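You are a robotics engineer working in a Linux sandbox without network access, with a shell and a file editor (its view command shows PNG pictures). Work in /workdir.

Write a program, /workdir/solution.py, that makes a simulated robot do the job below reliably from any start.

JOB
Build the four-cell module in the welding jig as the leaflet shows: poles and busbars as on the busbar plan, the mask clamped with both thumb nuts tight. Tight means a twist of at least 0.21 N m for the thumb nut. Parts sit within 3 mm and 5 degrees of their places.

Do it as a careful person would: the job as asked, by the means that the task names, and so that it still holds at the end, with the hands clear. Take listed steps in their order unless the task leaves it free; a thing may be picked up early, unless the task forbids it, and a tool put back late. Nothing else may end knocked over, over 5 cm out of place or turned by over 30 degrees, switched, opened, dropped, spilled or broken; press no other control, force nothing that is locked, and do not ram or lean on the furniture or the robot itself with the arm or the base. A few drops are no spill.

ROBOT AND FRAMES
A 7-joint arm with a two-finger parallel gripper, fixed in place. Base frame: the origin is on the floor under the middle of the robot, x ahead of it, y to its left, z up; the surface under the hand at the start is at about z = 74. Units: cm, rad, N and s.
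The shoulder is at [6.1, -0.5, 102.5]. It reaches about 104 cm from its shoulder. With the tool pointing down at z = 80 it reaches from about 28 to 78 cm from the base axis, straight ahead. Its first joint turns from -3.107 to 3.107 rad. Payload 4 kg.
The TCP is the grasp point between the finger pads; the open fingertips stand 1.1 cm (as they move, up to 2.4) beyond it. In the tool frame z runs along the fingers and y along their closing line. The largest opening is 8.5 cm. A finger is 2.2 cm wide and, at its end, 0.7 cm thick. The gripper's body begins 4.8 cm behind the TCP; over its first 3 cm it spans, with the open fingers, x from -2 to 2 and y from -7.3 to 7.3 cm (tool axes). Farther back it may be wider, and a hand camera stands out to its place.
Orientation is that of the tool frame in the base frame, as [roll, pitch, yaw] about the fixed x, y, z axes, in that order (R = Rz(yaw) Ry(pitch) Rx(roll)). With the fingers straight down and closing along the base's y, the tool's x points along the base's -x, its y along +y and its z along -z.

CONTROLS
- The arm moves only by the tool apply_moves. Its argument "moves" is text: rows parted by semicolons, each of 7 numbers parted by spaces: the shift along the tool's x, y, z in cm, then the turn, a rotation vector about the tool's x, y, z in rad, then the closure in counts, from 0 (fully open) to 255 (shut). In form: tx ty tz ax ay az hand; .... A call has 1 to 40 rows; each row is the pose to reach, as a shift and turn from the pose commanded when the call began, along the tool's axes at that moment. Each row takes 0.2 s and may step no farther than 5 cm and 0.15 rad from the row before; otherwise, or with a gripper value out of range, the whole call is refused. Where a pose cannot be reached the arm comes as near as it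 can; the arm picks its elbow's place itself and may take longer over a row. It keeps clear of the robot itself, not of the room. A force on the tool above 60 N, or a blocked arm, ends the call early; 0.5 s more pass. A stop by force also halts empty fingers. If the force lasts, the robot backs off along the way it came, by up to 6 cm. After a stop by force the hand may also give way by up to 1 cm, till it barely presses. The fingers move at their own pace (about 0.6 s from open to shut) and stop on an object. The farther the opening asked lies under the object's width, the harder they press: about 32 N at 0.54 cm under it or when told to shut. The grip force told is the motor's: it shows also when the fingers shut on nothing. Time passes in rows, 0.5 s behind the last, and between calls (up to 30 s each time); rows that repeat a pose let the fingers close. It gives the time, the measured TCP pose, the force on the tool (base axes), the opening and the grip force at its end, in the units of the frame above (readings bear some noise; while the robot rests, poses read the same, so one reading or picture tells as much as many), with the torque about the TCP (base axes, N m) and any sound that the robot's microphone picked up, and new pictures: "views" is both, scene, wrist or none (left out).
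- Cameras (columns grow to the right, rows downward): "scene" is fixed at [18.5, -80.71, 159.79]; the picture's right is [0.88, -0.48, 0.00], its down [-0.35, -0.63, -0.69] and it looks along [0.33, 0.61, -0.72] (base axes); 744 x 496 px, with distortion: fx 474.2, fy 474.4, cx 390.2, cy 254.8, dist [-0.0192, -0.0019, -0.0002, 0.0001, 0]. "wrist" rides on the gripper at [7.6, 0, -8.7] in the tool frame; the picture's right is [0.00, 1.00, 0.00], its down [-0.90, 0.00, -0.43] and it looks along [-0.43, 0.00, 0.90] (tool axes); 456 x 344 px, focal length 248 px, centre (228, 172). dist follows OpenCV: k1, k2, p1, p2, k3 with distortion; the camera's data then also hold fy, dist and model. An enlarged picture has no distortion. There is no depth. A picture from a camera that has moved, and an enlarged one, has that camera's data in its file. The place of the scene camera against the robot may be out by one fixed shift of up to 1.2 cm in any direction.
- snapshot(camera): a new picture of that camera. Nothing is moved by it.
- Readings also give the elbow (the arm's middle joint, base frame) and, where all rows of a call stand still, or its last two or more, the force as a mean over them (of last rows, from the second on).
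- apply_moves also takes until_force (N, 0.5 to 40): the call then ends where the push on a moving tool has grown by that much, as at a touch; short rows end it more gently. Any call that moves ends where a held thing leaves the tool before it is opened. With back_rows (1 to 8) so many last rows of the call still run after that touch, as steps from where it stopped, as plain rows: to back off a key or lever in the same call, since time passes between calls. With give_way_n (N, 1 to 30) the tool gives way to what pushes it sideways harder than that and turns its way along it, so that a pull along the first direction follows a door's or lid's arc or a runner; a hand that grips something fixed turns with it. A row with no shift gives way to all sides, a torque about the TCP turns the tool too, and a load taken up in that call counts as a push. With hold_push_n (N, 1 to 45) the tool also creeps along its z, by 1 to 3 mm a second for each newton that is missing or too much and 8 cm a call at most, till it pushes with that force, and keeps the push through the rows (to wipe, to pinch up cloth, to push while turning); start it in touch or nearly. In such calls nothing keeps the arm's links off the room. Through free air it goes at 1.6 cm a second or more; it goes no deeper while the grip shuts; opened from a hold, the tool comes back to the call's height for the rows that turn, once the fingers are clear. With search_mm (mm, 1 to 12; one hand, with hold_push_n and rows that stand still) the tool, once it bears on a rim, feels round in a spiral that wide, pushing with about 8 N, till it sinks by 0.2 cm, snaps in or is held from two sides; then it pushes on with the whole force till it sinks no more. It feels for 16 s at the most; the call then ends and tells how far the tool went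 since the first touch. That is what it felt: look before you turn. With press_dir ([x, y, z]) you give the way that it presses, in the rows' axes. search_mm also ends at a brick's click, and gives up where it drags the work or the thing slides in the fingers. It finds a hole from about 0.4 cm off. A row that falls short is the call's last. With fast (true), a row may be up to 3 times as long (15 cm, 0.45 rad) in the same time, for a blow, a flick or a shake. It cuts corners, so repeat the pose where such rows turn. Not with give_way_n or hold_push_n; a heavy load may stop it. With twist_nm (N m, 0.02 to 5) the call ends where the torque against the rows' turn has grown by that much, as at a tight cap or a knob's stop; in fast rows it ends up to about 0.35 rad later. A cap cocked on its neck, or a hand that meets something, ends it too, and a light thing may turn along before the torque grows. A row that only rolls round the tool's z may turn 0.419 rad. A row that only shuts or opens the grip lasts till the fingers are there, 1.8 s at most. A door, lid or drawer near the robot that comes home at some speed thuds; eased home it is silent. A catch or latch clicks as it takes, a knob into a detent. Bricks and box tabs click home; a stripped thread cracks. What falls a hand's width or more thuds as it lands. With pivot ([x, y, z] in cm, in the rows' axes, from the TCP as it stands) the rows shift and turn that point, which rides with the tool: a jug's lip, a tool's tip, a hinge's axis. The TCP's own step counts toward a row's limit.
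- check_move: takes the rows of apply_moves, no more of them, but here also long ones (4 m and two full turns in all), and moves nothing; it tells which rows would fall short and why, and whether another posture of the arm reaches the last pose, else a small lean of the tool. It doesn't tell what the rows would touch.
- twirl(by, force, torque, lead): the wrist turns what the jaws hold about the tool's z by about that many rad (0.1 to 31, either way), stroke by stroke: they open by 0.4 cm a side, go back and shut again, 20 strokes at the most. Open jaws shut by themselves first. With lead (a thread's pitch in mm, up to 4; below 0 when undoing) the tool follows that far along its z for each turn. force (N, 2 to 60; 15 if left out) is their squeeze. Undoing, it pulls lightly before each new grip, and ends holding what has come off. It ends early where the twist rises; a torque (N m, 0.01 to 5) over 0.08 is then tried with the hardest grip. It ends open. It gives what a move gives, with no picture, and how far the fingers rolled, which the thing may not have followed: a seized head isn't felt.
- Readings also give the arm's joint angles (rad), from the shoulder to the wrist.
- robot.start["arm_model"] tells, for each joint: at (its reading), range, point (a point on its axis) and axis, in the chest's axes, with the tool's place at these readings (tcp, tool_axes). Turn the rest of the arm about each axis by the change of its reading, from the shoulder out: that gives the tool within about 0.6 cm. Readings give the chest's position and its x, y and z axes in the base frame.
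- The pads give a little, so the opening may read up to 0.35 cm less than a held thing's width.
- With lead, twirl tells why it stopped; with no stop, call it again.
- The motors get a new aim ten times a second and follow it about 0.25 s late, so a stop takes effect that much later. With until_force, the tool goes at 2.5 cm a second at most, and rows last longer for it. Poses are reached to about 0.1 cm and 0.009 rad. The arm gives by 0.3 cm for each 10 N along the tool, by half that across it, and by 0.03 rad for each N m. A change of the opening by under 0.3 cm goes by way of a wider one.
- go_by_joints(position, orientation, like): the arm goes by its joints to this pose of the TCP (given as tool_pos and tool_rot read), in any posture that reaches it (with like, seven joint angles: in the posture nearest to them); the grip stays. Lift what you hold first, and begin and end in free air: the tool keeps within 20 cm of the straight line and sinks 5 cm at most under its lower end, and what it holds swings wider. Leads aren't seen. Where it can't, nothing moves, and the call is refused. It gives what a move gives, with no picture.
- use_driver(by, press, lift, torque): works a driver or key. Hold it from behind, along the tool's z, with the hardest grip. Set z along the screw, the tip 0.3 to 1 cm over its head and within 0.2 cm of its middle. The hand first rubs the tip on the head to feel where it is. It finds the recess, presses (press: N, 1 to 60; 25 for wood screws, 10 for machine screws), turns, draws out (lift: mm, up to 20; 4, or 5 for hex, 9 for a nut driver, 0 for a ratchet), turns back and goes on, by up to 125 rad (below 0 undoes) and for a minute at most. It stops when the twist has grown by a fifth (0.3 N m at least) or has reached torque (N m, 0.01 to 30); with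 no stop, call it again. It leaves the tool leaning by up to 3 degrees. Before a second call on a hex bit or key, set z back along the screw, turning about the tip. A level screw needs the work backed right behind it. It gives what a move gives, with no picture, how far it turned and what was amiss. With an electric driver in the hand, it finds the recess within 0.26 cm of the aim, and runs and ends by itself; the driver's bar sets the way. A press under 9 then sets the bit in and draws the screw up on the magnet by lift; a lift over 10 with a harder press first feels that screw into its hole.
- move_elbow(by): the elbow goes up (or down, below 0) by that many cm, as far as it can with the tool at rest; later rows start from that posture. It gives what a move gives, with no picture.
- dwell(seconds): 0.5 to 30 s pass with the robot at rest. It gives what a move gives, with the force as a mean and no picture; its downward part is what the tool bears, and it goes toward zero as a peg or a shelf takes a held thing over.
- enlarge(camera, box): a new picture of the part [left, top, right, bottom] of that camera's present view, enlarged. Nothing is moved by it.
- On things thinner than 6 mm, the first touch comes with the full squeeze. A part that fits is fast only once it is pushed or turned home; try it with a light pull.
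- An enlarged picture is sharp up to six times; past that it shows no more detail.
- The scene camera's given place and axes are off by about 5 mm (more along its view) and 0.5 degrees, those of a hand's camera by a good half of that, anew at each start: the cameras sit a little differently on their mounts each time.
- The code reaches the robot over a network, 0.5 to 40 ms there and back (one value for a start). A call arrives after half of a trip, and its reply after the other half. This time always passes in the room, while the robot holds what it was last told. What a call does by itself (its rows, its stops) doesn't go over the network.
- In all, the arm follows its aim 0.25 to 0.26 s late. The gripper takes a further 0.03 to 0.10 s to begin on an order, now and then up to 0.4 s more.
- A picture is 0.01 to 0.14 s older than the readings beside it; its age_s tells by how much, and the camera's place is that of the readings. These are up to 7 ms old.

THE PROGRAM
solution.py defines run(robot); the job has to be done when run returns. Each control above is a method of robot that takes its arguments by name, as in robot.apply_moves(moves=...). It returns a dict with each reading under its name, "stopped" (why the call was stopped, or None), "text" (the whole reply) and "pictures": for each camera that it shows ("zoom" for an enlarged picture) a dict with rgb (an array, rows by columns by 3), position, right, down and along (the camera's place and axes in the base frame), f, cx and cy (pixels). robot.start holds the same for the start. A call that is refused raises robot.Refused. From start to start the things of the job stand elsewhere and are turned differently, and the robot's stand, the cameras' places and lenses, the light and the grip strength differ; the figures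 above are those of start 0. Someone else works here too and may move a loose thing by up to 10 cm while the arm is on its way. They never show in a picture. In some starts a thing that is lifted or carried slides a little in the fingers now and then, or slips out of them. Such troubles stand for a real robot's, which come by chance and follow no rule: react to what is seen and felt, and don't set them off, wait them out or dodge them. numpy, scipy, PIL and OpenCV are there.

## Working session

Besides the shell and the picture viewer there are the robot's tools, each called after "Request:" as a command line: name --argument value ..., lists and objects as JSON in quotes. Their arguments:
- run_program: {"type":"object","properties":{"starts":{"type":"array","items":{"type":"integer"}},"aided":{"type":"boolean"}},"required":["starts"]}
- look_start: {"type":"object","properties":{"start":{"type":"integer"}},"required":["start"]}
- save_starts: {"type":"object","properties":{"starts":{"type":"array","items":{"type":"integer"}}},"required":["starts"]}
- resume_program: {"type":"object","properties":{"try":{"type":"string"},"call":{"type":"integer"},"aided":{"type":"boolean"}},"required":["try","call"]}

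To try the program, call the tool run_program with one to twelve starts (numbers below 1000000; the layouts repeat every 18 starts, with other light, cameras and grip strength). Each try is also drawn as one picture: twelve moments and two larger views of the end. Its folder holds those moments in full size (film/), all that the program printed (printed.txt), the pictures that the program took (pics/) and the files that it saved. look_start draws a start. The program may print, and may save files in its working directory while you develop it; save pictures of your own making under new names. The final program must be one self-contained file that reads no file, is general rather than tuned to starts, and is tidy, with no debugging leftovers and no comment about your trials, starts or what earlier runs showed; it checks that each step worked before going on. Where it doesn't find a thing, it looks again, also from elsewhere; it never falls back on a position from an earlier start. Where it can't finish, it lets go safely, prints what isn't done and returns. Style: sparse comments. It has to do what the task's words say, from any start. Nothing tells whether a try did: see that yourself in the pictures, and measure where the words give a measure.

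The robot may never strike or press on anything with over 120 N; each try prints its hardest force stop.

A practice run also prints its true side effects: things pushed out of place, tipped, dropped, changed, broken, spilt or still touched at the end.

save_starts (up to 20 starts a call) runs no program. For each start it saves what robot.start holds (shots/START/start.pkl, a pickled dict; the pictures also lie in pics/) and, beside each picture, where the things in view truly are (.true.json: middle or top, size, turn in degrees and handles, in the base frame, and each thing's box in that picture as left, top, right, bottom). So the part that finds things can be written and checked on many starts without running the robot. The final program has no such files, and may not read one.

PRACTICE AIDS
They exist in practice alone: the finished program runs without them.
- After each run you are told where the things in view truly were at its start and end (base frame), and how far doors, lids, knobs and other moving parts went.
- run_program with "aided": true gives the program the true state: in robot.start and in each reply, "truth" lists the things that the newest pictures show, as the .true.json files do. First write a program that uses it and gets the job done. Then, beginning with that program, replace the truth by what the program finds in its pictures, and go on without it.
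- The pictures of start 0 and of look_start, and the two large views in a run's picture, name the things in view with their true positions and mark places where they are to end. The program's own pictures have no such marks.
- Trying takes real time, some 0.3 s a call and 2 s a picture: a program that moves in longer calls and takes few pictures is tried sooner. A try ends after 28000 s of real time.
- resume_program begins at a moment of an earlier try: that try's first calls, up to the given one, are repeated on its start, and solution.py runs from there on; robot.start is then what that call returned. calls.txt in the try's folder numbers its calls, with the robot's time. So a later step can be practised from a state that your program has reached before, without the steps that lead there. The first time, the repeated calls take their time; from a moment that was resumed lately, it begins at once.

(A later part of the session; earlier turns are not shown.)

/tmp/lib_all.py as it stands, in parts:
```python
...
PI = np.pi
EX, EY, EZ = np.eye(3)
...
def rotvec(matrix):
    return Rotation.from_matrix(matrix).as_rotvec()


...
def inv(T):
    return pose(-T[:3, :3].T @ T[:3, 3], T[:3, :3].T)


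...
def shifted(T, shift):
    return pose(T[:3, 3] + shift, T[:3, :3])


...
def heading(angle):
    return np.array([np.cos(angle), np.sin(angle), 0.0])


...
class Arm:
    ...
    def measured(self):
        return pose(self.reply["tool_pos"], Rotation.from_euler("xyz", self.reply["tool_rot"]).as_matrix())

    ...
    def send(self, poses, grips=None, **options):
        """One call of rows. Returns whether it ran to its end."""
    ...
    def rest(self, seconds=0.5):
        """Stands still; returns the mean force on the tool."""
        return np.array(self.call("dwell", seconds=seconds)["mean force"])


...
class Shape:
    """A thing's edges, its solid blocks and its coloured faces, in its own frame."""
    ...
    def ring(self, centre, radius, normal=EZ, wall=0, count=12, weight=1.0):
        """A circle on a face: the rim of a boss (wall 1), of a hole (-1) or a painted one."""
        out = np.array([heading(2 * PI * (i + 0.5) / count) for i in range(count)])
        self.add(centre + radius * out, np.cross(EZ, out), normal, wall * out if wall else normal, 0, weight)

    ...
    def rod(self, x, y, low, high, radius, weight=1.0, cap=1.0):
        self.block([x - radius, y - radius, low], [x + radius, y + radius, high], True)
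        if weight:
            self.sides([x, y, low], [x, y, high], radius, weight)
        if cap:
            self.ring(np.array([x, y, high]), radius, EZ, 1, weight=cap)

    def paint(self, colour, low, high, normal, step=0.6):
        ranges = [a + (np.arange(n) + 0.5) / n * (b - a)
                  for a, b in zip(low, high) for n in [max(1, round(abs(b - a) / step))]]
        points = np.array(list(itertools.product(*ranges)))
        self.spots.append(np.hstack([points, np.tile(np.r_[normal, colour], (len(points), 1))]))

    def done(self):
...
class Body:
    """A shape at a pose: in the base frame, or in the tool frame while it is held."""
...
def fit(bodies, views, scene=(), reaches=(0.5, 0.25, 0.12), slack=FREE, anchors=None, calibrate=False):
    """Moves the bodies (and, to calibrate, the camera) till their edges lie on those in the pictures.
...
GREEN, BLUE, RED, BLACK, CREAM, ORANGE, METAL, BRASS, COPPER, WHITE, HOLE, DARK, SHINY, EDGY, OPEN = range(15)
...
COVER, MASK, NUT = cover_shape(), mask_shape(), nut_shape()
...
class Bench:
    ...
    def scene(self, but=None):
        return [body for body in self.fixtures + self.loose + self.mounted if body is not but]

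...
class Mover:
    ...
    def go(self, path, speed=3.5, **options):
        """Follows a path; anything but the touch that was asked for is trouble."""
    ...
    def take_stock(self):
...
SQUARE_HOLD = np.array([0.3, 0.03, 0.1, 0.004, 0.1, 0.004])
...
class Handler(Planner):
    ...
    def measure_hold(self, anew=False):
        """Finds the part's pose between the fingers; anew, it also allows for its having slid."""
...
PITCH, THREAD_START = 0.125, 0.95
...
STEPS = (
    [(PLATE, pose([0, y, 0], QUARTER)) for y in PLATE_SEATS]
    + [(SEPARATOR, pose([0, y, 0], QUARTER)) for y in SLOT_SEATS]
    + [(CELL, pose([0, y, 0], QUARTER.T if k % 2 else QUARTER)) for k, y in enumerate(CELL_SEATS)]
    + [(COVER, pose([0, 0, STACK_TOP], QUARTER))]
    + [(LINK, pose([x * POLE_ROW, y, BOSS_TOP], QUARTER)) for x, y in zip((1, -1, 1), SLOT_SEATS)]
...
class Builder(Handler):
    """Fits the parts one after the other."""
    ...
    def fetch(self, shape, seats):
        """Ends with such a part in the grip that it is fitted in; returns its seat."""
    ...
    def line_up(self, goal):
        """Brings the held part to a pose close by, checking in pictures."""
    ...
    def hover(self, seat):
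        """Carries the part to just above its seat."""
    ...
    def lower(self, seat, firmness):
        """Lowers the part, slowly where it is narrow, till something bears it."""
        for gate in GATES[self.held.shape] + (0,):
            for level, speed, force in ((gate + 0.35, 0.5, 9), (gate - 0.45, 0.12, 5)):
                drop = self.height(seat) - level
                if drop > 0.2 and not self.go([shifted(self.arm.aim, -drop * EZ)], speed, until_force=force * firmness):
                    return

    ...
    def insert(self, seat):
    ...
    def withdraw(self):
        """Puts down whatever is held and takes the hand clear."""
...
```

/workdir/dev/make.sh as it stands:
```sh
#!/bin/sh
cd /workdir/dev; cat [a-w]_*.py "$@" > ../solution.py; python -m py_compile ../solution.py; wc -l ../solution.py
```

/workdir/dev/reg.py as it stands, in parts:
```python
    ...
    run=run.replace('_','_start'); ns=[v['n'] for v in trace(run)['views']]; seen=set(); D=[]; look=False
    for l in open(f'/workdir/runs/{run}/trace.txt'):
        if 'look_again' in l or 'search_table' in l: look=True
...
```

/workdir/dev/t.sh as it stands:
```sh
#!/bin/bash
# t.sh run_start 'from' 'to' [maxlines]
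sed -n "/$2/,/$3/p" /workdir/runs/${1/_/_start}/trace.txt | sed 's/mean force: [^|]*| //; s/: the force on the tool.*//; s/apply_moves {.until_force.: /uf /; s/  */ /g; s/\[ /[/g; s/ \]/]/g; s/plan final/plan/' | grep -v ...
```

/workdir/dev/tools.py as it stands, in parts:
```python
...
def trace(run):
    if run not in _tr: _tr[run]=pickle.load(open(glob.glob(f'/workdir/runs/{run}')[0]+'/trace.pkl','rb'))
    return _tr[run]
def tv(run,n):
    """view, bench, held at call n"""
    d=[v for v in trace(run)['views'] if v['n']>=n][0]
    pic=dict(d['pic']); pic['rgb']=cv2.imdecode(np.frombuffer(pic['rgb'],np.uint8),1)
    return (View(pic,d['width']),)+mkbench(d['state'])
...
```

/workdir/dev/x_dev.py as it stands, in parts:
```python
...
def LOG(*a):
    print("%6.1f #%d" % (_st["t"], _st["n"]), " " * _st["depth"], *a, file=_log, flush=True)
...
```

```bash
cd /workdir/dev; cat f_bench.py; grep -n "^def \|^class \|^[A-Z_]* = " e_find.py c_vision.py; sed -n '/^def between_pads/,/^def seek/p' e_find.py | head -90
```

```text
# ---------------------------------------------------------------- what stands on the table

TABLE_HEIGHT = 74.0
BESIDE_JIG = {TRAY: (-3.5, -30.5, -0.4), RACK: (-2.5, 30, -0.4)}


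class Bench:
    """The fixtures and the parts, where they were last seen."""

    def __init__(self):
        self.table = Body(TABLE, pose([50, 0, TABLE_HEIGHT]))
        self.jig = self.tray = self.rack = self.border = None
        self.fixtures, self.loose, self.mounted, self.doubts = [self.table], [], [], []

    @property
    def ground(self):
        return self.table.T[2, 3]

    def scene(self, but=None):
        return [body for body in self.fixtures + self.loose + self.mounted if body is not but]

    def holder(self, shape):
        return self.rack if shape in (SEPARATOR, CELL, PLATE) else self.tray

    def inset(self, places):
        """How far within the table's border each place lies."""
        sides = unit(np.roll(self.border, -1, 0) - self.border)
        within = places[:, None] - self.border
        return np.min(sides[:, 0] * within[..., 1] - sides[:, 1] * within[..., 0], axis=1)

    def places(self, step, centre=None, radius=None, beyond=1.5):
        """A grid of places on the table, or on the part of it round a centre."""
        low, high = self.border.min(0) - beyond, self.border.max(0) + beyond
        grid = np.stack(np.meshgrid(*(np.arange(a, b, step) for a, b in zip(low, high))), -1).reshape(-1, 2)
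        if centre is None:
            centre, radius = np.zeros(2), 93 + beyond
        grid = grid[np.linalg.norm(grid - centre[:2], axis=1) < radius]
        return grid[self.inset(grid) > -beyond]

    def align(self, bodies, views, reaches, slack, good):
        """Fits fixtures together with the camera's seat on the hand, from other guesses too if the jig fits badly."""
        guess, poses = View.fix, [body.T for body in bodies]
        for shift in (0 * EX, 0.6 * EX, -0.6 * EX, 0.6 * EY, -0.6 * EY):
            View.fix = shifted(guess, shift)
            for body, T in zip(bodies, poses):
                body.T = T
            fit(bodies, views, self.scene(), reaches, slack, calibrate=True)
            if self.jig.score > good:
                return
        View.fix = np.eye(4)
        raise Trouble("the jig is not clearly in sight")

    def find_fixtures(self, views):
        balance(views)
        self.fixtures, self.loose = [self.table], []
        grid = np.array(list(itertools.product(range(10, 96), range(-90, 91), [self.ground])))
        green = (votes(grid, views, GREEN) > 0.55).reshape(86, 181).astype(np.uint8)
        green = cv2.morphologyEx(green, cv2.MORPH_OPEN, np.ones((3, 3), np.uint8)).ravel() > 0
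        self.border = cv2.convexHull(grid[green, :2].astype(np.float32))[:, 0].astype(float)
        found = seek(JIG, 1, views, self.places(2), self.ground, [], 0.2)
        if not found:
            raise Trouble("the jig is not in sight")
        self.jig = Body(JIG, levelled(found[0].T, self.ground + 1.2))
        self.align([self.jig], views, (2, 1.4, 1, 0.5, 0.25), LEVEL, 0.5)
        self.tray, self.rack = (Body(shape, self.jig.T @ pose(place)) for shape, place in BESIDE_JIG.items())
        self.fixtures = [self.table, self.jig, self.tray, self.rack]
        for body in (self.tray, self.rack):
            fit([body], views, self.fixtures, (1.5, 0.7, 0.3), LEVEL)
            if body.score < 0.4:
                for found in seek(body.shape, 1, views, self.places(2), self.ground, self.scene(body), 0.3):
                    body.T = levelled(found.T, self.ground + 0.8)
        fit(self.fixtures[1:], views, self.fixtures, (0.5, 0.25), LEVEL, calibrate=True)
        for shape, side in ((LEAFLET, 1), (PLAN, -1)):
            places = self.places(LOOKS[shape].step, beyond=20)
            behind, left = (places - self.jig.T[:2, 3] - [10, -10]).T
            self.fixtures += seek(shape, 1, views, places[(behind > 0) & (side * left > 0)], self.ground, self.fixtures, 0.3)
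        # The table stands with its left end to a wall.
        self.fixtures.append(Body(WALL, pose([0, self.border[:, 1].max() + 2.5, self.ground])))

    def exposure(self, body, views):
        """The largest share of the body that one of the views shows."""
        points = apply(body.T, body.shape.spots[:, :3])
        return max(in_sight(points, view, self.scene(body)).mean() for view in views)

    def confirm(self, body, views):
        """Refits the body to fresh views; tells whether it is still there."""
        near = climb(body.shape, body.T, views, np.array([0.6, 0.6, 0.05, 0.02, 0.02, 0.15]))[0]
        tries = [Body(body.shape, T) for T in (body.T.copy(), near)]
        for fresh in tries:
            settle(fresh, views, self.scene(body), slack=np.array([0.5, 0.5, 0.15, 0.06, 0.06, 0.1]))
        fresh = tries[int(tries[1].score > tries[0].score + 0.05)]
        if body.shape is NUT:
            fresh.T[:3, :3] = rot(aligning(body.T[:3, 2], fresh.T[:3, 2])) @ body.T[:3, :3]
        if fresh.score >= GOOD_FIT:
            body.T, body.score = fresh.T, fresh.score
        return fresh.score >= GOOD_FIT

    def review(self, views, bodies):
        """Forgets those of the bodies that the views should show and do not."""
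        for body in list(bodies):
            if self.exposure(body, views) > 0.6 and not self.confirm(body, views):
                self.forget(body)

    def mount(self, body):
        self.loose.remove(body)
        self.mounted.append(body)
        if body.shape is not NUT:
            body.T = body.seat

    def forget(self, body):
        self.loose.remove(body)
        self.doubts.append(body)

    def missing(self, shape):
        return STOCK[shape] - sum(body.shape is shape for body in self.loose + self.mounted)

    def lacking(self, shapes):
        return [shape for shape in shapes if self.missing(shape) > 0]

    def find_parts(self, shapes, views, centre=None, radius=None, tumbled=False, beyond=1.5):
        """Looks for those parts of these shapes that are not accounted for."""
        for shape in self.lacking(shapes):
            places = self.places(LOOKS[shape].step, centre, radius, beyond)
            self.loose += seek(shape, self.missing(shape), views, places, self.ground, self.scene(),
                               GOOD_FIT + 0.05 * tumbled, tumbled, self.doubts)
e_find.py:5:TABLE_COLOUR = np.array([81.5, 118, 100])
e_find.py:6:GOOD_FIT = 0.42
e_find.py:7:HALF_TURN = pose(rotation=rot(PI * EZ))
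e_find.py:9:ROLLED = [UPRIGHT, rot(0.85 * EX), ON_EDGE, INVERTED]
e_find.py:10:ASKEW = [rot(angle * axis) for axis in (EX, EY) for angle in (0.3, 0.6, 0.95, 1.28)]
e_find.py:11:END_OVER_END = pose(STACK_TOP * EZ, INVERTED)
e_find.py:12:ONE_HOLE_ON = [pose(3.08 * EX), pose(-3.08 * EX)]
e_find.py:15:TWINS = {JIG: [HALF_TURN], PLATE: [END_OVER_END], CELL: [HALF_TURN, END_OVER_END, END_OVER_END @ HALF_TURN],
e_find.py:22:LOOKS = {
e_find.py:40:def balance(views):
e_find.py:50:def ramp(value, zero, one):
e_find.py:54:def colour_maps(view):
e_find.py:87:def edge_maps(view, blur):
e_find.py:104:def look_up(view, local):
e_find.py:113:def without(view, bodies):
e_find.py:124:def votes(points, views, colour, screens=()):
e_find.py:135:def redness(T, views):
e_find.py:141:def thinned(rows, count):
e_find.py:145:def rate(shape, poses, views, spread, count=60):
e_find.py:184:def merit(shape, poses, views, spread, count=60):
e_find.py:189:def placed(shape, middles, rotations):
e_find.py:196:def climb(shape, T, views, sizes, rounds=5):
e_find.py:211:def colour_share(body, views, scene):
e_find.py:226:def supports(point, scene):
e_find.py:236:def settle(body, views, scene, reaches=(0.5, 0.25, 0.12), slack=FREE):
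e_find.py:276:def between_pads(shape, poses, opening):
e_find.py:281:def slid_poses(shape, T, view, square):
e_find.py:298:def levelled(T, height=None):
e_find.py:304:def skyline(places, ground, bodies):
e_find.py:316:def seed_poses(shape, views, places, ground, obstacles, tumbled):
e_find.py:348:def overlaps(body, others):
e_find.py:354:def seek(shape, count, views, places, ground, scene, good=GOOD_FIT, tumbled=False, doubts=()):
c_vision.py:4:class View:
c_vision.py:50:def sample(image, pixels):
c_vision.py:59:class Shape:
c_vision.py:135:class Body:
c_vision.py:150:def clearance(shape, poses, bodies, cap=3.0):
c_vision.py:179:def lowest(shape, T):
c_vision.py:183:def blocked(points, eye, shape, T, grow):
c_vision.py:213:def in_sight(points, view, others, own=None):
c_vision.py:226:def outline(shape, T, eye):
c_vision.py:244:class Edges:
c_vision.py:294:FREE = np.array([2.0, 2.0, 2.0, 0.5, 0.5, 0.5])
c_vision.py:295:LEVEL = np.array([2.0, 2.0, 0.05, 0.001, 0.001, 0.5])
c_vision.py:296:RESTING = np.array([2.0, 2.0, 0.01, 0.001, 0.001, 0.5])
c_vision.py:297:MOUNT = np.array([0.3, 0.3, 0.3, 0.006, 0.006, 0.006])
c_vision.py:300:def offset(T, origin, about):
c_vision.py:304:def fit(bodies, views, scene=(), reaches=(0.5, 0.25, 0.12), slack=FREE, anchors=None, calibrate=False):
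def between_pads(shape, poses, opening):
    """For each pose in the tool frame, whether the pads could hold the part there."""
    return clearance(shape, poses, [Body(PADS, pose(tip_reach(opening) * EZ))]) < -0.1


def slid_poses(shape, T, view, square):
    """The likeliest poses, in the tool frame, of a part that may have slid or swung between the pads."""
    pads = (tip_reach(view.opening) - 1) * EZ
    rolls = (0,) if square else np.arange(-3, 4) * 0.08
    tilted = [turned(turned(T, roll * EX, pads), pitch * EY, pads) for pitch in np.arange(-12, 13) * 0.06 for roll in rolls]
    shifts = np.array(list(itertools.product(np.arange(-7, 8) * 0.3, [0], np.arange(-3, 12) * 0.3)))
    poses = np.repeat(tilted, len(shifts), 0)
    poses[:, :3, 3] += np.tile(shifts, (len(tilted), 1))
    poses = poses[between_pads(shape, poses, view.opening)]
    poses = poses[np.argsort(-merit(shape, view.tool @ poses, [view], 0.2, 120))]
    best = list(poses[np.abs(poses[:, :3, :3] - T[:3, :3]).max((1, 2)) < 0.01][:3])
    for P in poses[:200]:
        if len(best) < 7 and all(np.dot(gap(P, other), (1, 4)) > 0.7 for other in best):
            best.append(P)
    return best


def levelled(T, height=None):
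    """The nearest upright pose."""
    position = T[:3, 3] if height is None else [T[0, 3], T[1, 3], height]
    return pose(position, rot(aligning(T[:3, 2], EZ)) @ T[:3, :3])


def skyline(places, ground, bodies):
    """How high above the table the bodies stand at each place."""
    heights = np.zeros(len(places))
    for body in bodies:
        blocks, up = body.shape.blocks, body.T[2, :3] + 1e-9
        start = apply(inv(body.T), np.column_stack([places, np.full(len(places), ground)]))[:, None] - blocks[:, :3]
        a, b = (-blocks[:, 3:6] - start) / up, (blocks[:, 3:6] - start) / up
        enter, leave = np.minimum(a, b).max(2), np.maximum(a, b).min(2)
        heights = np.maximum(heights, np.max(leave * (enter < leave), axis=1))
    return heights


def seed_poses(shape, views, places, ground, obstacles, tumbled):
    """Likely poses of the shape, the likeliest first. One that has tumbled may lean, or lie on top of things."""
    look = LOOKS[shape]
    parts = [body for body in obstacles if body.shape in STOCK]
    ways = list(itertools.product(look.rests, look.levels))
    if tumbled:
        tops = skyline(places, ground, obstacles)
        ways = list(itertools.product(ASKEW + [rot(2.7 * EY)] * (shape in BUSBARS), (0.4,)))
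        ways += itertools.product(look.rests + ASKEW[::2], [np.where(tops > 1.1, tops, -10)])
    seeds = []
    for rest, level in ways:
        span = 0.7 if rest is LEANING else PI / 2 if abs(rest[2, 2]) > 0.99 else PI
        yaws = Rotation.from_rotvec(np.arange(-span, span - 0.01, look.yaw_step)[:, None] * EZ).as_matrix()
        height = ground + level + np.abs(rest[2]) @ (shape.high - shape.low) / 2
        middles = np.column_stack([places, np.broadcast_to(height, len(places))])
        middles = middles[middles[:, 2] > ground - 3]
        dots = placed(DOT, middles, UPRIGHT)
        middles = middles[(clearance(DOT, dots, obstacles, 0) > -0.5) & (clearance(DOT, dots, parts, 1) > 0.2)]
        if look.colour is not None:
            around = [0.9 * heading(k * PI / 4) - 0.3 * EZ for k in range(8)] if look.colour == COPPER else [0]
            vote = np.max([votes(middles + step, views, look.colour, parts) for step in around], axis=0)
            keep = np.argsort(-vote)[:4000 if look.colour in (METAL, EDGY) else 700]
            middles = middles[keep[vote[keep] > (0.1 if look.colour == BLUE else 0.3)]]
        seeds.append(placed(shape, np.repeat(middles, len(yaws), 0), np.tile(yaws @ rest, (len(middles), 1, 1))))
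    seeds = np.concatenate(seeds)
    for count, keep in ((20, 10000), (70, 2500)):
        scores = np.concatenate([merit(shape, part, views, 0.6 * look.step, count)
                                 for part in np.array_split(seeds, len(seeds) // 5000 + 1)])
        seeds = seeds[np.argsort(-scores)[:keep]]
    return seeds[clearance(shape, seeds, obstacles, 0) > -0.5 - 0.5 * look.step]


def overlaps(body, others):
    thickness = np.min(body.shape.high - body.shape.low)
    return any(clearance(body.shape, body.T, [other])[0] < -min(0.5, thickness / 3 if other.shape is body.shape else 1)
               for other in others)


def seek(shape, count, views, places, ground, scene, good=GOOD_FIT, tumbled=False, doubts=()):
```

```bash
cd /workdir/dev; for k in 72 81 87; do echo == $k; W=200 ./t.sh 025_$k 'STEP 16' 'END' 400 | grep -E "insert|hold|lowered|left at|TROUBLE|nut gap|give" | head -34; done
```

```text
== 72
 838.2 #559 hold [0.06 -0.02 2.71] pitch -0.1 0.83 jig [0.07 10.79 17.45] up [-0.03 0.18] yaw -119.9 w 2.8 F [-0.2 -0.4 0.4]
 838.2 #559 insert 
 840.4 #562 hold [0.05 -0.02 2.71] pitch 0.0 0.82 jig [-0. 10.78 15.34] up [-0.04 0.09] yaw -119.9 w 2.8 F [0.2 0.4 -0.9]
 844.1 #564 lowered to -0.07
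 845.7 #565 left at [0.05 10.77 14.33] r[0. -0.2 -119.9]
 846.7 #567 nut gap 0.84 score 0.74 tool [-0.07 -0.01 3.59]
 907.9 #570 nut gap 0.60 score 0.86 tool [-0.07 -0.02 3.38]
 980.0 #573 nut gap 0.27 score 0.85 tool [-0.07 0. 3.2]
1003.9 #586 hold [-0.32 -0.01 3.13] pitch -0.1 0.82 jig [-0.17 -11.11 17.14] up [-0.02 -0.02] yaw 59.9 w 2.71 F [0.2 0.3 -0.9]
1003.9 #586 insert 
1006.2 #589 hold [-0.32 -0.02 3.13] pitch -0.2 0.84 jig [0.02 -10.82 15.34] up [-0.1 -0.1] yaw 59.9 w 2.71 F [0.1 -0.4 -0.8]
1009.6 #591 lowered to 0.09
1010.9 #592 left at [-0. -10.77 14.49] r[-0. -0.2 59.9]
1013.9 #595 TROUBLE nut_gap the thumb nut is not seen on its stud
1044.0 #615 TROUBLE take the thumb nut is no longer where it was
1098.8 #645 hold [-0.61 -0.02 1.56] pitch 145.9 0.87 jig [-14.81 1.19 4.2] up [22.05 -52.88] yaw 22.6 w 2.77 F [0.6 -0.1 -1.7]
1106.4 #649 left at [-14.78 1.22 0.14] r[88.4 17.7 17.7]
1133.7 #662 hold [-0.8 -0. 3.01] pitch 44.6 0.74 jig [-14.51 0.49 2.79] up [-0.01 0.19] yaw 0.1 w 2.6 F [0.4 0.4 0.1]
1140.7 #666 left at [-14.44 0.45 -1.05] r[-0.3 -0.1 0.1]
1163.9 #679 hold [0.14 -0. 2.74] pitch -2.3 0.74 jig [0.02 -10.72 17.37] up [-0.93 -2.22] yaw -179.8 w 2.74 F [0.5 0. 0.1]
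1163.9 #679 insert 
1166.2 #682 hold [0.15 -0. 2.74] pitch -2.2 0.75 jig [-0.03 -10.79 15.24] up [0.17 -0.22] yaw -179.9 w 2.74 F [0.1 0. -0.9]
1169.7 #684 lowered to -0.02
1171.0 #685 left at [0.05 -10.74 14.38] r[-0.1 0.3 -179.9]
1172.0 #687 nut gap 0.92 score 0.80 tool [-0.01 0.04 3.65]
1232.0 #690 nut gap 0.64 score 0.79 tool [-0.04 0.03 3.23]
1298.3 #693 nut gap 0.37 score 0.77 tool [-0.04 -0.02 3.03]
1346.9 #696 nut gap 0.10 score 0.75 tool [-0.05 0.02 2.92]
== 81
1086.1 #777 hold [-0.04 -0.02 2.74] pitch 0.1 0.85 jig [0.03 10.93 17.26] up [0.07 0.06] yaw 119.9 w 2.6 F [-0.4 -0.4 -0.3]
1086.1 #777 insert 
1088.5 #780 hold [-0.03 -0.02 2.73] pitch 0.2 0.84 jig [0.06 10.8 15.17] up [0.06 -0.06] yaw 119.9 w 2.6 F [0.3 0.6 -0.3]
1091.6 #782 lowered to -0.03
1093.0 #783 left at [-0. 10.84 14.37] r[0.1 -0.2 119.9]
1094.0 #785 nut gap 0.93 score 0.84 tool [-0.07 0.02 3.64]
1158.9 #788 nut gap 0.58 score 0.80 tool [0.08 -0.03 3.41]
1231.6 #791 nut gap 0.28 score 0.83 tool [0.07 -0.06 3.12]
1256.3 #804 hold [-0.38 -0.01 3.24] pitch 23.9 0.79 jig [12.49 -8.48 2.82] up [-0.11 -1.23] yaw 22.6 w 2.74 F [0.2 0.1 -0.7]
1263.7 #808 left at [12.48 -8.44 -1.04] r[0.2 -0.1 22.6]
1285.6 #821 hold [-0.26 -0.01 3.08] pitch 0.1 0.81 jig [-0.09 -10.98 17.02] up [0.01 0.34] yaw 89.9 w 2.77 F [0.4 -0.8 -0.3]
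1285.6 #821 insert 
1288.1 #824 hold [-0.24 -0.02 3.06] pitch 0.0 0.81 jig [0.13 -10.75 15.3] up [-0.03 0.26] yaw 90.0 w 2.77 F [0.5 -0.2 -0.8]
1289.9 #827 hold [-0.24 -0.02 3.06] pitch 0.1 0.82 jig [0.13 -10.75 15.31] up [-0.01 0.3] yaw 90.0 w 2.77 F [0.3 -0.6 -1.6]
1294.1 #830 lowered to 0.11
1295.4 #831 left at [-0.13 -10.68 14.51] r[-0. 0.2 89.9]
1298.3 #834 TROUBLE nut_gap the thumb nut is not seen on its stud
1341.2 #858 TROUBLE take the thumb nut lies otherwise than it seemed
1369.4 #868 TROUBLE take the thumb nut slipped out of the fingers
1419.8 #896 TROUBLE set_down the thumb nut slipped out of the fingers
1466.9 #926 hold [0.01 0. 2.73] pitch -2.4 0.71 jig [0.05 -10.74 17.47] up [-1.73 -1.71] yaw -0.2 w 2.6 F [0.4 -1.2 0.3]
1466.9 #926 insert 
1469.3 #929 hold [0. 0. 2.73] pitch -2.4 0.72 jig [0.04 -10.89 15.35] up [-0.11 -0.] yaw -0.2 w 2.6 F [0.4 0.4 -0.5]
1471.2 #932 hold [0.01 0. 2.73] pitch -2.6 0.72 jig [0.04 -10.89 15.34] up [-0.23 -0.14] yaw -0.2 w 2.6 F [0. 0.3 0.5]
1475.1 #935 lowered to -0.04
1476.5 #936 left at [0. -10.67 14.36] r[-0. 0.1 0.3]
1477.5 #938 nut gap 0.90 score 0.82 tool [0.09 0.18 3.64]
1544.6 #941 nut gap 0.62 score 0.81 tool [0.08 0.03 3.24]
1618.9 #944 nut gap 0.34 score 0.83 tool [0.02 -0. 2.98]
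== 87
 899.0 #606 hold [0.33 -0. 2.86] pitch -11.9 0.85 jig [-14.35 -9.53 2.71] up [-0.5 -0.49] yaw 89.9 w 2.61 F [-0.5 -0.1 -0.9]
 907.4 #610 left at [-14.57 -9.57 -1.29] r[-0.1 -0.2 89.9]
 929.1 #623 hold [0.07 -0. 2.73] pitch -1.4 0.85 jig [-0.05 10.92 17.27] up [-0.14 1.27] yaw 30.3 w 2.61 F [0.7 0.2 -1.4]
 929.1 #623 insert 
 931.6 #626 hold [0.08 -0. 2.73] pitch -1.5 0.84 jig [-0.07 10.9 15.16] up [-0.22 0.07] yaw 30.1 w 2.61 F [0.6 -0.1 0.]
 933.5 #629 hold [0.08 -0. 2.73] pitch -1.5 0.83 jig [-0.02 10.75 15.26] up [-0.23 0.1] yaw 30.1 w 2.61 F [-0.1 0.6 -0.8]
 935.8 #630 lowered to 0.45
 936.8 #632 hold [0.08 -0. 2.73] pitch -1.5 0.84 jig [0.11 10.81 14.85] up [-0.18 0.08] yaw 30.1 w 2.61 F [-0.3 0.9 1.2]
 937.9 #633 give way False
 940.4 #637 hold [0.08 -0. 2.73] pitch -1.4 0.83 jig [0.04 10.65 15.34] up [0.13 -0.34] yaw 30.1 w 2.61 F [-0.8 0.9 -0.6]
 942.3 #640 hold [0.08 -0. 2.73] pitch -1.4 0.84 jig [-0. 10.72 15.36] up [0.12 0.37] yaw 30.1 w 2.61 F [-0.1 -0.3 -0.8]
 945.5 #642 lowered to -0.04
 946.9 #643 left at [-0.01 10.69 14.36] r[-0.3 0.4 30.1]
 947.9 #645 nut gap 0.94 score 0.85 tool [-0.05 -0.03 3.68]
1017.7 #648 nut gap 0.54 score 0.82 tool [-0.03 -0.05 3.45]
1080.2 #651 nut gap 0.29 score 0.81 tool [-0.02 -0.03 3.36]
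1105.6 #665 hold [-0.04 -0.01 3.33] pitch -0.4 0.83 jig [-0.07 -10.86 16.75] up [-0.46 -0.56] yaw 0.0 w 2.76 F [0.3 1.1 -1.4]
1105.6 #665 insert 
1107.8 #668 hold [-0.04 -0.01 3.33] pitch -0.4 0.80 jig [-0.02 -10.71 15.37] up [-0.07 -0.14] yaw 0.0 w 2.76 F [-0.1 -0.1 -1.2]
1111.3 #670 lowered to 0.13
1112.7 #671 left at [-0.01 -10.73 14.53] r[0.1 -0. -0.1]
1115.4 #674 TROUBLE nut_gap the thumb nut is not seen on its stud
1178.4 #715 TROUBLE plan the thumb nut cannot be gripped where it is
1195.9 #732 TROUBLE plan the thumb nut cannot be gripped where it is
1195.9 #732 TROUBLE mount what seemed a thumb nut cannot be gripped
1233.6 #760 TROUBLE set_down the thumb nut slipped out of the fingers
1282.0 #789 TROUBLE set_down the thumb nut slipped out of the fingers
1335.6 #817 TROUBLE set_down the thumb nut slipped out of the fingers
1365.3 #837 TROUBLE take the thumb nut is no longer where it was
1415.7 #865 TROUBLE set_down the thumb nut slipped out of the fingers
```

```bash
cd /workdir/dev; cat > /tmp/x_nut.py <<'EOF'

def _run(robot):
    m=Builder(robot); B=m.bench; m.take_stock(); arm=m.arm
    seats=m.seats(*STEPS[17])
    seat=m.fetch(NUT,seats); m.hover(seat)
    seat=shifted(seat,THREAD_START*EZ)
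    for off,push,mm in ((0,6,4),(0.3,6,5),(-0.35,6,5),(0.5,6,7),(0,9,7),(0.7,6,4)):
        m.line_up(shifted(seat,0.9*EZ+off*arm.aim[:3,0]))
        m.lower(seat,1)
        a=arm.measured()
        r=arm.send([arm.aim]*3,hold_push_n=push,search_mm=mm)
        LOG("SEARCH",off,push,mm,r,(inv(a)@arm.measured())[:3,3],np.degrees(rotvec((inv(a)@arm.measured())[:3,:3])),"aim",(inv(a)@arm.aim)[:3,3],{k:v for k,v in arm.reply.items() if k not in ("pictures","text","joint angles","chest axes","chest position","elbow")})
        arm.aim=arm.measured(); F=arm.rest(); LOG("F",F,(inv(a)@arm.measured())[:3,3])
        m.measure_hold()
        arm.send([arm.aim]*2); LOG("still",arm.force,(inv(a)@arm.measured())[:3,3])
        m.go([shifted(arm.aim,1.0*EZ)],0.3); LOG("up",arm.force,(inv(a)@arm.measured())[:3,3])
    m.withdraw()
EOF
./make.sh x_dev.py /tmp/x_nut.py
```

```text
2520 ../solution.py
```

Request:
run_program --starts '[72]'

```text
start 72: the program ran to its end; ended at 327 s after 177 calls; force stops 0; side effects: none; picture: runs/026_start72/film.png
truly, at the start (base frame, cm): flat cell middle [41.8, 20.8, 80.0], turned 146.0 degrees; flat cell middle [69.7, 3.5, 80.0], turned -121.0 degrees; flat cell middle [56.7, 43.2, 80.0], turned -114.0 degrees; flat cell middle [47.0, -6.4, 80.0], turned 125.0 degrees; end plate middle [76.7, 25.6, 80.0], turned -41.0 degrees; end plate middle [78.7, 14.0, 80.0], turned 51.0 degrees; separator middle [64.5, 22.7, 79.7], turned -90.0 degrees; separator middle [64.5, 18.9, 79.7], turned -90.0 degrees; separator middle [64.5, 15.1, 79.7], turned -90.0 degrees; insulating cover middle [59.5, -36.5, 76.0], turned -90.0 degrees; link busbar middle [53.5, -29.0, 76.4], turned -90.0 degrees; link busbar middle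 [53.6, -36.3, 76.4], turned -99.0 degrees; link busbar middle [53.5, -44.0, 76.4], turned -90.0 degrees; red end busbar middle [48.5, -29.0, 76.4], turned -90.0 degrees; black end busbar middle [48.5, -36.5, 76.4], turned -90.0 degrees; welding mask middle [72.6, -14.2, 74.9], turned -84.0 degrees
truly, at the end (base frame, cm): flat cell middle [41.8, 20.8, 80.0], turned 146.0 degrees; flat cell middle [69.7, 3.5, 80.0], turned -121.0 degrees; flat cell middle [56.7, 43.2, 80.0], turned -114.0 degrees; flat cell middle [47.0, -6.4, 80.0], turned 125.0 degrees; end plate middle [76.7, 25.6, 80.0], turned -41.0 degrees; end plate middle [78.7, 14.0, 80.0], turned 51.0 degrees; separator middle [64.5, 22.7, 79.7], turned -90.0 degrees; separator middle [64.5, 18.9, 79.7], turned -90.0 degrees; separator middle [64.5, 15.1, 79.7], turned -90.0 degrees; insulating cover middle [59.5, -36.5, 76.0], turned -90.0 degrees; link busbar middle [53.5, -29.0, 76.4], turned -90.0 degrees; link busbar middle [53.6, -36.3, 76.4], turned -99.0 degrees; link busbar middle [53.5, -44.0, 76.4], turned -90.0 degrees; red end busbar middle [48.5, -29.0, 76.4], turned -90.0 degrees; black end busbar middle [48.5, -36.5, 76.4], turned -90.0 degrees; welding mask middle [72.6, -14.2, 74.9], turned -84.0 degrees
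```

```bash
cd /workdir/dev; W=600 ./t.sh 026_72 'take thumb' 'END' 80 | grep -v "apply_moves {'hold"
```

```text
 109.0 #57 take thumb nut[43.78 -15.92 74.27] r[35. -19.3 -91.9] 
 109.0 #57 plan False open 4.9/2.7 run 3.3 lean 0.05/0.59 spin 0.73 merit 2.34 to [46.5 -17.5 73.95] r[0. 0. 112.5]
 122.1 #60 confirm thumb nut True [43.75 -15.98 74.25] r[36.3 -19. -91.5] 0.43
 122.1 #61 confirm cell True [47.01 -6.47 73.95] r[0. 0. -55.3] 0.71
 122.1 #61 plan False open 4.9/2.7 run 3.3 lean 0.07/0.59 spin 0.80 merit 2.34 to [46.5 -17.5 73.95] r[0. 0. 112.5]
 128.2 #65 confirm thumb nut True [43.63 -16. 74.24] r[34.2 -19.7 -92.2] 0.50
 128.2 #65 confirm thumb nut True [43.59 -15.97 74.2] r[33.3 -18.8 -92.3] 0.43
 133.6 #68 set_down 
 141.5 #71 hold [0.49 0.01 2.66] pitch -29.9 0.52 jig [-14.38 -11.43 2.82] up [-3.14 -2.48] yaw 112.6 w 2.75 F [-0.1 -0.6 0.1]
 144.9 #73 uf 3} [45.88 -18.08 77.09] F [-0.9 0.1 0.] w 2.75 stopped in row 4
 148.2 #75 left at [-14.36 -11.55 -0.61] r[-0.3 -0.1 112.5]
 148.2 #75 take thumb nut[46.6 -17.52 73.96] r[-0.3 -0.1 112.6] 
 148.2 #75 plan True open 4.9/2.7 run 2.6 lean 0.00/0.00 spin 0.02 merit 2.09 to [60.97 -16.74 88.6] r[-0. 0. -180.]
 154.8 #78 confirm thumb nut True [46.88 -17.09 73.95] r[-0. -0. 112.6] 0.72
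 154.8 #79 confirm cell True [46.99 -6.35 73.86] r[0.4 0.2 -54.7] 0.86
 154.8 #79 plan True open 4.9/2.7 run 2.6 lean 0.00/0.00 spin 0.01 merit 2.09 to [60.97 -16.74 88.6] r[-0. 0. -180.]
 159.6 #83 confirm thumb nut True [46.89 -17.09 73.95] r[0. 0. 112.6] 0.80
 159.6 #83 confirm thumb nut True [46.89 -17.09 73.95] r[0. -0. 112.6] 0.79
 164.8 #86 hover 
 169.5 #89 hold [0.05 -0. 2.73] pitch -2.3 0.82 jig [0.04 -10.84 17.41] up [-1.68 -1.57] yaw 179.9 w 2.6 F [0.1 -0.6 -0.2]
 171.8 #92 hold [0.04 -0. 2.73] pitch -2.1 0.82 jig [-0.01 -10.8 15.28] up [0.27 -0.08] yaw -179.8 w 2.6 F [-0.5 0.3 0.5]
 175.6 #94 uf 5} [61.04 -16.75 92.14] F [0.3 0.3 0.3] w 2.6 stopped in row 5
 175.6 #94 lowered to -0.14
 192.8 #95 SEARCH 0 6 4 True [0. -0.01 0.05] [-0.53 -0.06 -0.11] aim [0. 0. 0.] {'stopped': None, 't': 192.8, 'tool_pos': [61.03, -16.74, 92.09], 'tool_rot': [3.136, 0.04, 0.791], 'ft_force': [0.9, -4.0, 4.5], 'mean force': [0.57, -0.38, 5.11], 'moment': [0.11, 0.03, 0.0], 'width': 2.56, 'grasp_force': 40.0, "joints allow a turn about the tool's z of": [4.712, -2.443], 'the tool went since the first touch': [0.0, 0.01, -0.05]}
 193.8 #96 F [1.16 -4.53 4.91] [0. -0.01 0.05]
 194.8 #98 hold [0.03 0. 2.73] pitch -3.4 0.84 jig [0.03 -10.88 14.23] up [-0.73 -0.61] yaw -179.8 w 2.56 F [2.4 -4.1 5.4]
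 195.7 #99 still [2. -4.5 5.6] [0.01 -0.01 0.05]
 198.5 #101 up [0. -0.2 -0.7] [0.17 -0.33 -0.55]
 201.8 #105 hold [0.04 0. 2.73] pitch -3.5 0.85 jig [0.14 -10.27 14.95] up [0.42 -0.33] yaw 179.9 w 2.56 F [0.3 -0.4 -1.3]
 203.5 #108 hold [0.03 0. 2.73] pitch -3.5 0.85 jig [0.16 -10.42 15.15] up [0.42 -0.31] yaw 179.9 w 2.56 F [0.1 0.5 -0.7]
 207.5 #111 uf 5} [61.29 -16.3 92.56] F [-0.9 -0.1 0.2] w 2.56 stopped in row 5
 207.5 #111 lowered to 0.29
 217.8 #112 SEARCH 0.3 6 5 False [-0.43 0.13 0.49] [0.12 -0. 0.11] aim [-0.43 0.13 0.49] {'stopped': 'stopped in row 3: it sank and bears again, or is held from two sides; the commanded pose is now the measured one', 't': 217.8, 'tool_pos': [61.06, -16.72, 92.1], 'tool_rot': [3.138, 0.061, 0.78], 'ft_force': [0.1, -0.3, 0.4], 'mean force': [-0.14, -0.5, 5.08], 'moment': [0.0, 0.0, -0.01], 'width': 2.56, 'grasp_force': 39.4, "joints allow a turn about the tool's z of": [4.712, -2.443], 'the tool went since the first touch': [-0.21, -0.45, -0.44], 'stopped in row 3': 'it sank and bears again, or
 218.8 #113 F [0.13 -0.28 -0.01] [-0.43 0.13 0.49]
 219.8 #115 hold [0.05 0. 2.73] pitch -4.3 0.85 jig [0.02 -10.85 14.24] up [-0.71 -0.56] yaw 179.7 w 2.56 F [-0.5 0.3 -0.1]
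 220.8 #116 still [-0.3 -0.1 -0.1] [-0.43 0.13 0.49]
 222.1 #117 up [-0.6 -0.4 -0.3] [-0.48 0.14 -0.53]
 223.8 #120 hold [0.06 0. 2.73] pitch -4.5 0.85 jig [-0.2 -11.04 15.31] up [0.05 -0.38] yaw -179.8 w 2.56 F [-0.2 0.7 -1.1]
 227.1 #122 uf 5} [60.84 -16.89 92.59] F [-0.8 -0.4 0.5] w 2.56 stopped in row 4
 227.1 #122 lowered to 0.31
 235.5 #123 SEARCH -0.35 6 5 False [0.35 0.05 0.47] [-0.21 -0.34 0.23] aim [0.35 0.05 0.47] {'stopped': 'stopped in row 3: it sank and bears again, or is held from two sides; the commanded pose is now the measured one', 't': 235.5, 'tool_pos': [61.09, -16.7, 92.1], 'tool_rot': [-3.14, 0.08, 0.785], 'ft_force': [-0.6, -0.1, 0.8], 'mean force': [-0.26, -0.21, 4.97], 'moment': [0.01, 0.03, -0.02], 'width': 2.56, 'grasp_force': 40.0, "joints allow a turn about the tool's z of": [4.712, -2.269], 'the tool went since the first touch': [0.24, 0.2, -0.48], 'stopped in row 3': 'it sank and bears again,
 236.5 #124 F [-0.37 0.28 0.14] [0.35 0.05 0.47]
 237.5 #126 hold [0.06 0. 2.73] pitch -5.2 0.84 jig [-0.01 -10.85 14.23] up [-0.37 -0.6] yaw -180.0 w 2.56 F [-0.1 0.9 0.8]
 238.4 #127 still [-1.2 0.4 -0.6] [0.35 0.05 0.47]
 239.8 #128 up [-0.2 -0.1 -0.8] [0.3 0.1 -0.54]
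 241.5 #131 hold [0.06 0. 2.73] pitch -5.3 0.86 jig [0.38 -10.43 15.19] up [-0.07 -0.26] yaw -180.0 w 2.56 F [0. -0.1 -0.7]
 244.8 #133 uf 5} [61.45 -16.23 92.54] F [-0.1 -1.2 0.4] w 2.56 stopped in row 4
 244.8 #133 lowered to 0.26
 256.3 #134 SEARCH 0.5 6 7 False [-0.54 0.06 0.47] [-0.19 0.11 -0.06] aim [-0.54 0.06 0.47] {'stopped': 'stopped in row 3: it sank and bears again, or is held from two sides; the commanded pose is now the measured one', 't': 256.3, 'tool_pos': [61.08, -16.68, 92.12], 'tool_rot': [3.14, 0.087, 0.786], 'ft_force': [0.2, -0.8, 0.9], 'mean force': [-0.11, 0.0, 5.12], 'moment': [-0.01, 0.0, -0.04], 'width': 2.56, 'grasp_force': 39.8, "joints allow a turn about the tool's z of": [4.712, -2.269], 'the tool went since the first touch': [-0.37, -0.44, -0.45], 'stopped in row 3': 'it sank and bears agai
 257.3 #135 F [-0.06 -0.15 0.45] [-0.54 0.06 0.47]
 258.3 #137 hold [0.07 0. 2.73] pitch -5.8 0.85 jig [-0.01 -10.87 14.22] up [-0.59 -0.53] yaw 180.0 w 2.56 F [0.3 0.1 -0.8]
 259.3 #138 still [0.1 0.5 -0.3] [-0.54 0.06 0.47]
 260.6 #139 up [-0.5 0.5 -0.5] [-0.68 0.06 -0.51]
 262.3 #142 hold [0.07 0. 2.73] pitch -5.8 0.85 jig [0.03 -10.82 15.26] up [-0.12 0.03] yaw 180.0 w 2.56 F [0.3 -0.1 -1.1]
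 265.6 #144 uf 5} [61.1 -16.66 92.12] F [0.3 -0.6 0.4] w 2.56 stopped in row 4
 265.6 #144 lowered to -0.15
 282.8 #145 SEARCH 0 9 7 True [0. -0.02 0.09] [-0.38 0.41 -2.16] aim [0. 0. 0.] {'stopped': None, 't': 282.8, 'tool_pos': [61.08, -16.65, 92.03], 'tool_rot': [3.135, 0.094, 0.822], 'ft_force': [6.6, -4.7, 6.0], 'mean force': [0.09, -0.01, 7.09], 'moment': [0.07, -0.03, -0.01], 'width': 2.56, 'grasp_force': 39.6, "joints allow a turn about the tool's z of": [4.712, -2.443], 'the tool went since the first touch': [-0.02, 0.0, -0.06]}
 283.8 #146 F [6.87 -4.83 5.18] [0. -0.02 0.09]
 284.8 #148 hold [0.02 0. 2.72] pitch -5.8 0.86 jig [-0.02 -10.9 14.18] up [-0.65 0.05] yaw -177.9 w 2.56 F [5.5 -3.9 5.5]
 285.7 #149 still [5.5 -3.8 6.5] [0. -0.02 0.09]
 288.7 #151 up [0.3 -0.1 -0.7] [-0.08 -0.55 -0.41]
 292.1 #155 hold [0.02 0. 2.72] pitch -5.9 0.86 jig [0.1 -10.06 14.79] up [0.66 -0.14] yaw -179.7 w 2.56 F [0.2 0.3 0.1]
 295.5 #159 hold [0.02 0. 2.72] pitch -5.8 0.86 jig [0.32 -10.12 15.01] up [0.32 0.19] yaw -179.7 w 2.56 F [0.5 0.1 0.7]
 300.6 #163 uf 5} [61.43 -15.91 92.5] F [-0.6 -0.2 1.4] w 2.56 stopped in row 4
 300.6 #163 lowered to 0.25
 305.8 #164 SEARCH 0.7 6 4 False [0.49 0.11 0.52] [-0.29 0.11 0.11] aim [0.49 0.11 0.52] {'stopped': 'stopped in row 3: it sank and bears again, or is held from two sides; the commanded pose is now the measured one', 't': 305.8, 'tool_pos': [61.81, -15.68, 91.93], 'tool_rot': [3.138, 0.098, 0.782], 'ft_force': [1.2, 0.8, 0.4], 'mean force': [-0.37, 0.58, 4.68], 'moment': [0.0, 0.0, 0.03], 'width': 2.56, 'grasp_force': 40.0, "joints allow a turn about the tool's z of": [4.712, -2.269], 'the tool went since the first touch': [0.38, 0.25, -0.6], 'stopped in row 3': 'it sank and bears again, or is
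 306.8 #165 F [0.36 0.53 0.22] [0.49 0.11 0.52]
 307.8 #167 hold [0.02 0. 2.72] pitch -5.9 0.86 jig [0.66 -9.93 14.05] up [-0.3 -0.08] yaw 179.8 w 2.56 F [0.2 0.2 0.1]
 308.7 #168 still [0. -0.4 0.6] [0.49 0.11 0.52]
 310.1 #169 up [-0.6 -0.3 -0.3] [0.38 0.11 -0.45]
 310.1 #169 put_aside
 310.1 #169 set_down 
 317.3 #172 hold [-0.03 0. 2.7] pitch -3.6 0.84 jig [-14.44 -11.53 2.85] up [-0.78 -2.24] yaw 22.4 w 2.56 F [-0.3 0.7 -0.3]
 321.6 #174 uf 3} [46.43 -17.72 76.53] F [-0.3 -0.6 0.8] w 2.56 stopped in row 8
 324.8 #176 left at [-14.45 -11.55 -1.32] r[0. -0.2 22.5]
```

```bash
cd /workdir/dev; export OMP_NUM_THREADS=1; cat > /tmp/q18.py <<'EOF'
import sys,time,re,glob; sys.path.insert(0,'/workdir/dev')
from tools import *
def ns(r):
    s = Shape("thumb nut", 0.25)
    s.rod(0, 0, 0.6, 1.68, 1.37, 1, 0)
    s.rod(0, 0, 0, 0.6, 0.89, 1, 0)
    s.ring(1.68 * EZ, r, EZ, 1, 24)
    s.ring(0.6 * EZ, 1.36, -EZ, 1, 24)
    s.ring(0 * EZ, 0.89, -EZ, 1, 18)
    for z, normal in ((1.68, EZ), (0, -EZ)):
        s.ring(z * EZ, 0.42, normal, -1, 12)
    for out in (heading(k * PI / 4) for k in range(8)):
        for place, normal in ((0.9 * out + 1.68 * EZ, EZ), (0.66 * out, -EZ), (1.37 * out + 1.14 * EZ, out)):
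            s.paint(BRASS, place, place, normal)
    return s.done()
S={r:ns(r) for r in (1.32,1.29)}
for d in sorted(glob.glob('/workdir/runs/025_*')):
    run=d.split('/')[-1]; L=open(d+'/trace.txt').read(); 
    if 'STEP 16' not in L: continue
    L=L[L.index('STEP 16'):].split('\n')
    for a,b in zip(L,L[1:]):
        if b.strip().endswith('insert') and ' hold ' in a:
            n=int(a.split('#')[1].split()[0]); v,B,h=tv(run,n); out=[]
            for r,sl in ((1.32,SQUARE_HOLD),(1.29,SQUARE_HOLD),(1.29,SQUARE_HOLD*[1,1,3,1,1,1])):
                g=Body(S[r],h.T.copy(),True); fit([g],[v],B.scene(),(.5,.25,.1),sl); out.append("%s %.2f"%(g.T[[0,2],3].round(2),g.score))
            print(run,n,a.split('hold')[1][:22],out)
EOF
python /tmp/q18.py
```

```text
025_start100 796  [0.1 0.  2.7] pitch 0 ['[0.1 2.7] 0.88', '[0.09 2.68] 0.83', '[0.13 2.64] 0.85']
025_start100 850  [-0.04  0.    2.73] p ['[-0.04  2.73] 0.82', '[-0.06  2.7 ] 0.86', '[-0.07  2.71] 0.86']
025_start72 559  [ 0.06 -0.02  2.71] p ['[0.06 2.71] 0.84', '[0.03 2.71] 0.79', '[0.01 2.73] 0.78']
025_start72 586  [-0.32 -0.01  3.13] p ['[-0.03  2.73] 0.70', '[-0.08  2.73] 0.78', '[-0.16  2.9 ] 0.83']
025_start72 679  [ 0.14 -0.    2.74] p ['[0.14 2.74] 0.74', '[0.11 2.74] 0.77', '[0.03 2.84] 0.83']
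025_start74 545  [ 0.   -0.01  2.68] p ['[0.   2.68] 0.87', '[-0.02  2.67] 0.82', '[0.03 2.61] 0.84']
025_start74 576  [-0.09 -0.    2.69] p ['[-0.09  2.69] 0.81', '[-0.11  2.67] 0.83', '[-0.06  2.62] 0.83']
025_start75 679  [-0.01 -0.01  2.71] p ['[-0.01  2.72] 0.86', '[0.01 2.69] 0.83', '[0.03 2.66] 0.84']
025_start75 706  [-0.09 -0.    2.97] p ['[0.12 2.74] 0.75', '[0.08 2.75] 0.79', '[-0.01  2.85] 0.84']
025_start77 623  [0.08 0.   2.73] pitc ['[0.08 2.73] 0.87', '[0.08 2.7 ] 0.84', '[0.08 2.7 ] 0.84']
025_start77 678  [-0.01  0.    2.72] p ['[-0.01  2.72] 0.81', '[-0.02  2.69] 0.84', '[-0.01  2.67] 0.84']
025_start81 777  [-0.04 -0.02  2.74] p ['[-0.04  2.74] 0.85', '[-0.06  2.72] 0.84', '[-0.09  2.76] 0.84']
025_start81 821  [-0.26 -0.01  3.08] p ['[0.01 2.74] 0.71', '[-0.05  2.72] 0.78', '[-0.09  2.85] 0.82']
025_start81 926  [0.01 0.   2.73] pitc ['[0.01 2.73] 0.71', '[-0.03  2.74] 0.75', '[-0.16  2.88] 0.85']
025_start83 604  [-0.03 -0.    2.68] p ['[-0.03  2.68] 0.86', '[-0.04  2.67] 0.78', '[0.03 2.59] 0.81']
025_start83 637  [-0.    0.    2.73] p ['[-0.    2.73] 0.82', '[-0.02  2.71] 0.85', '[-0.03  2.72] 0.85']
025_start87 623  [ 0.07 -0.    2.73] p ['[0.07 2.73] 0.85', '[0.04 2.72] 0.85', '[-0.    2.77] 0.85']
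025_start87 665  [-0.04 -0.01  3.33] p ['[0.37 2.77] 0.62', '[0.37 2.76] 0.68', '[0.11 3.12] 0.82']
025_start89 582  [-0.05  0.    2.71] p ['[-0.05  2.71] 0.85', '[-0.08  2.69] 0.83', '[-0.06  2.65] 0.83']
025_start89 628  [-0.18 -0.    2.88] p ['[-0.05  2.74] 0.73', '[-0.09  2.74] 0.80', '[-0.17  2.82] 0.84']
025_start91 733  [0.22 0.   2.75] pitc ['[0.21 2.75] 0.75', '[0.18 2.73] 0.78', '[0.09 2.84] 0.80']
025_start91 765  [0.18 0.01 2.74] pitc ['[0.18 2.74] 0.83', '[0.16 2.71] 0.86', '[0.14 2.73] 0.86']
```

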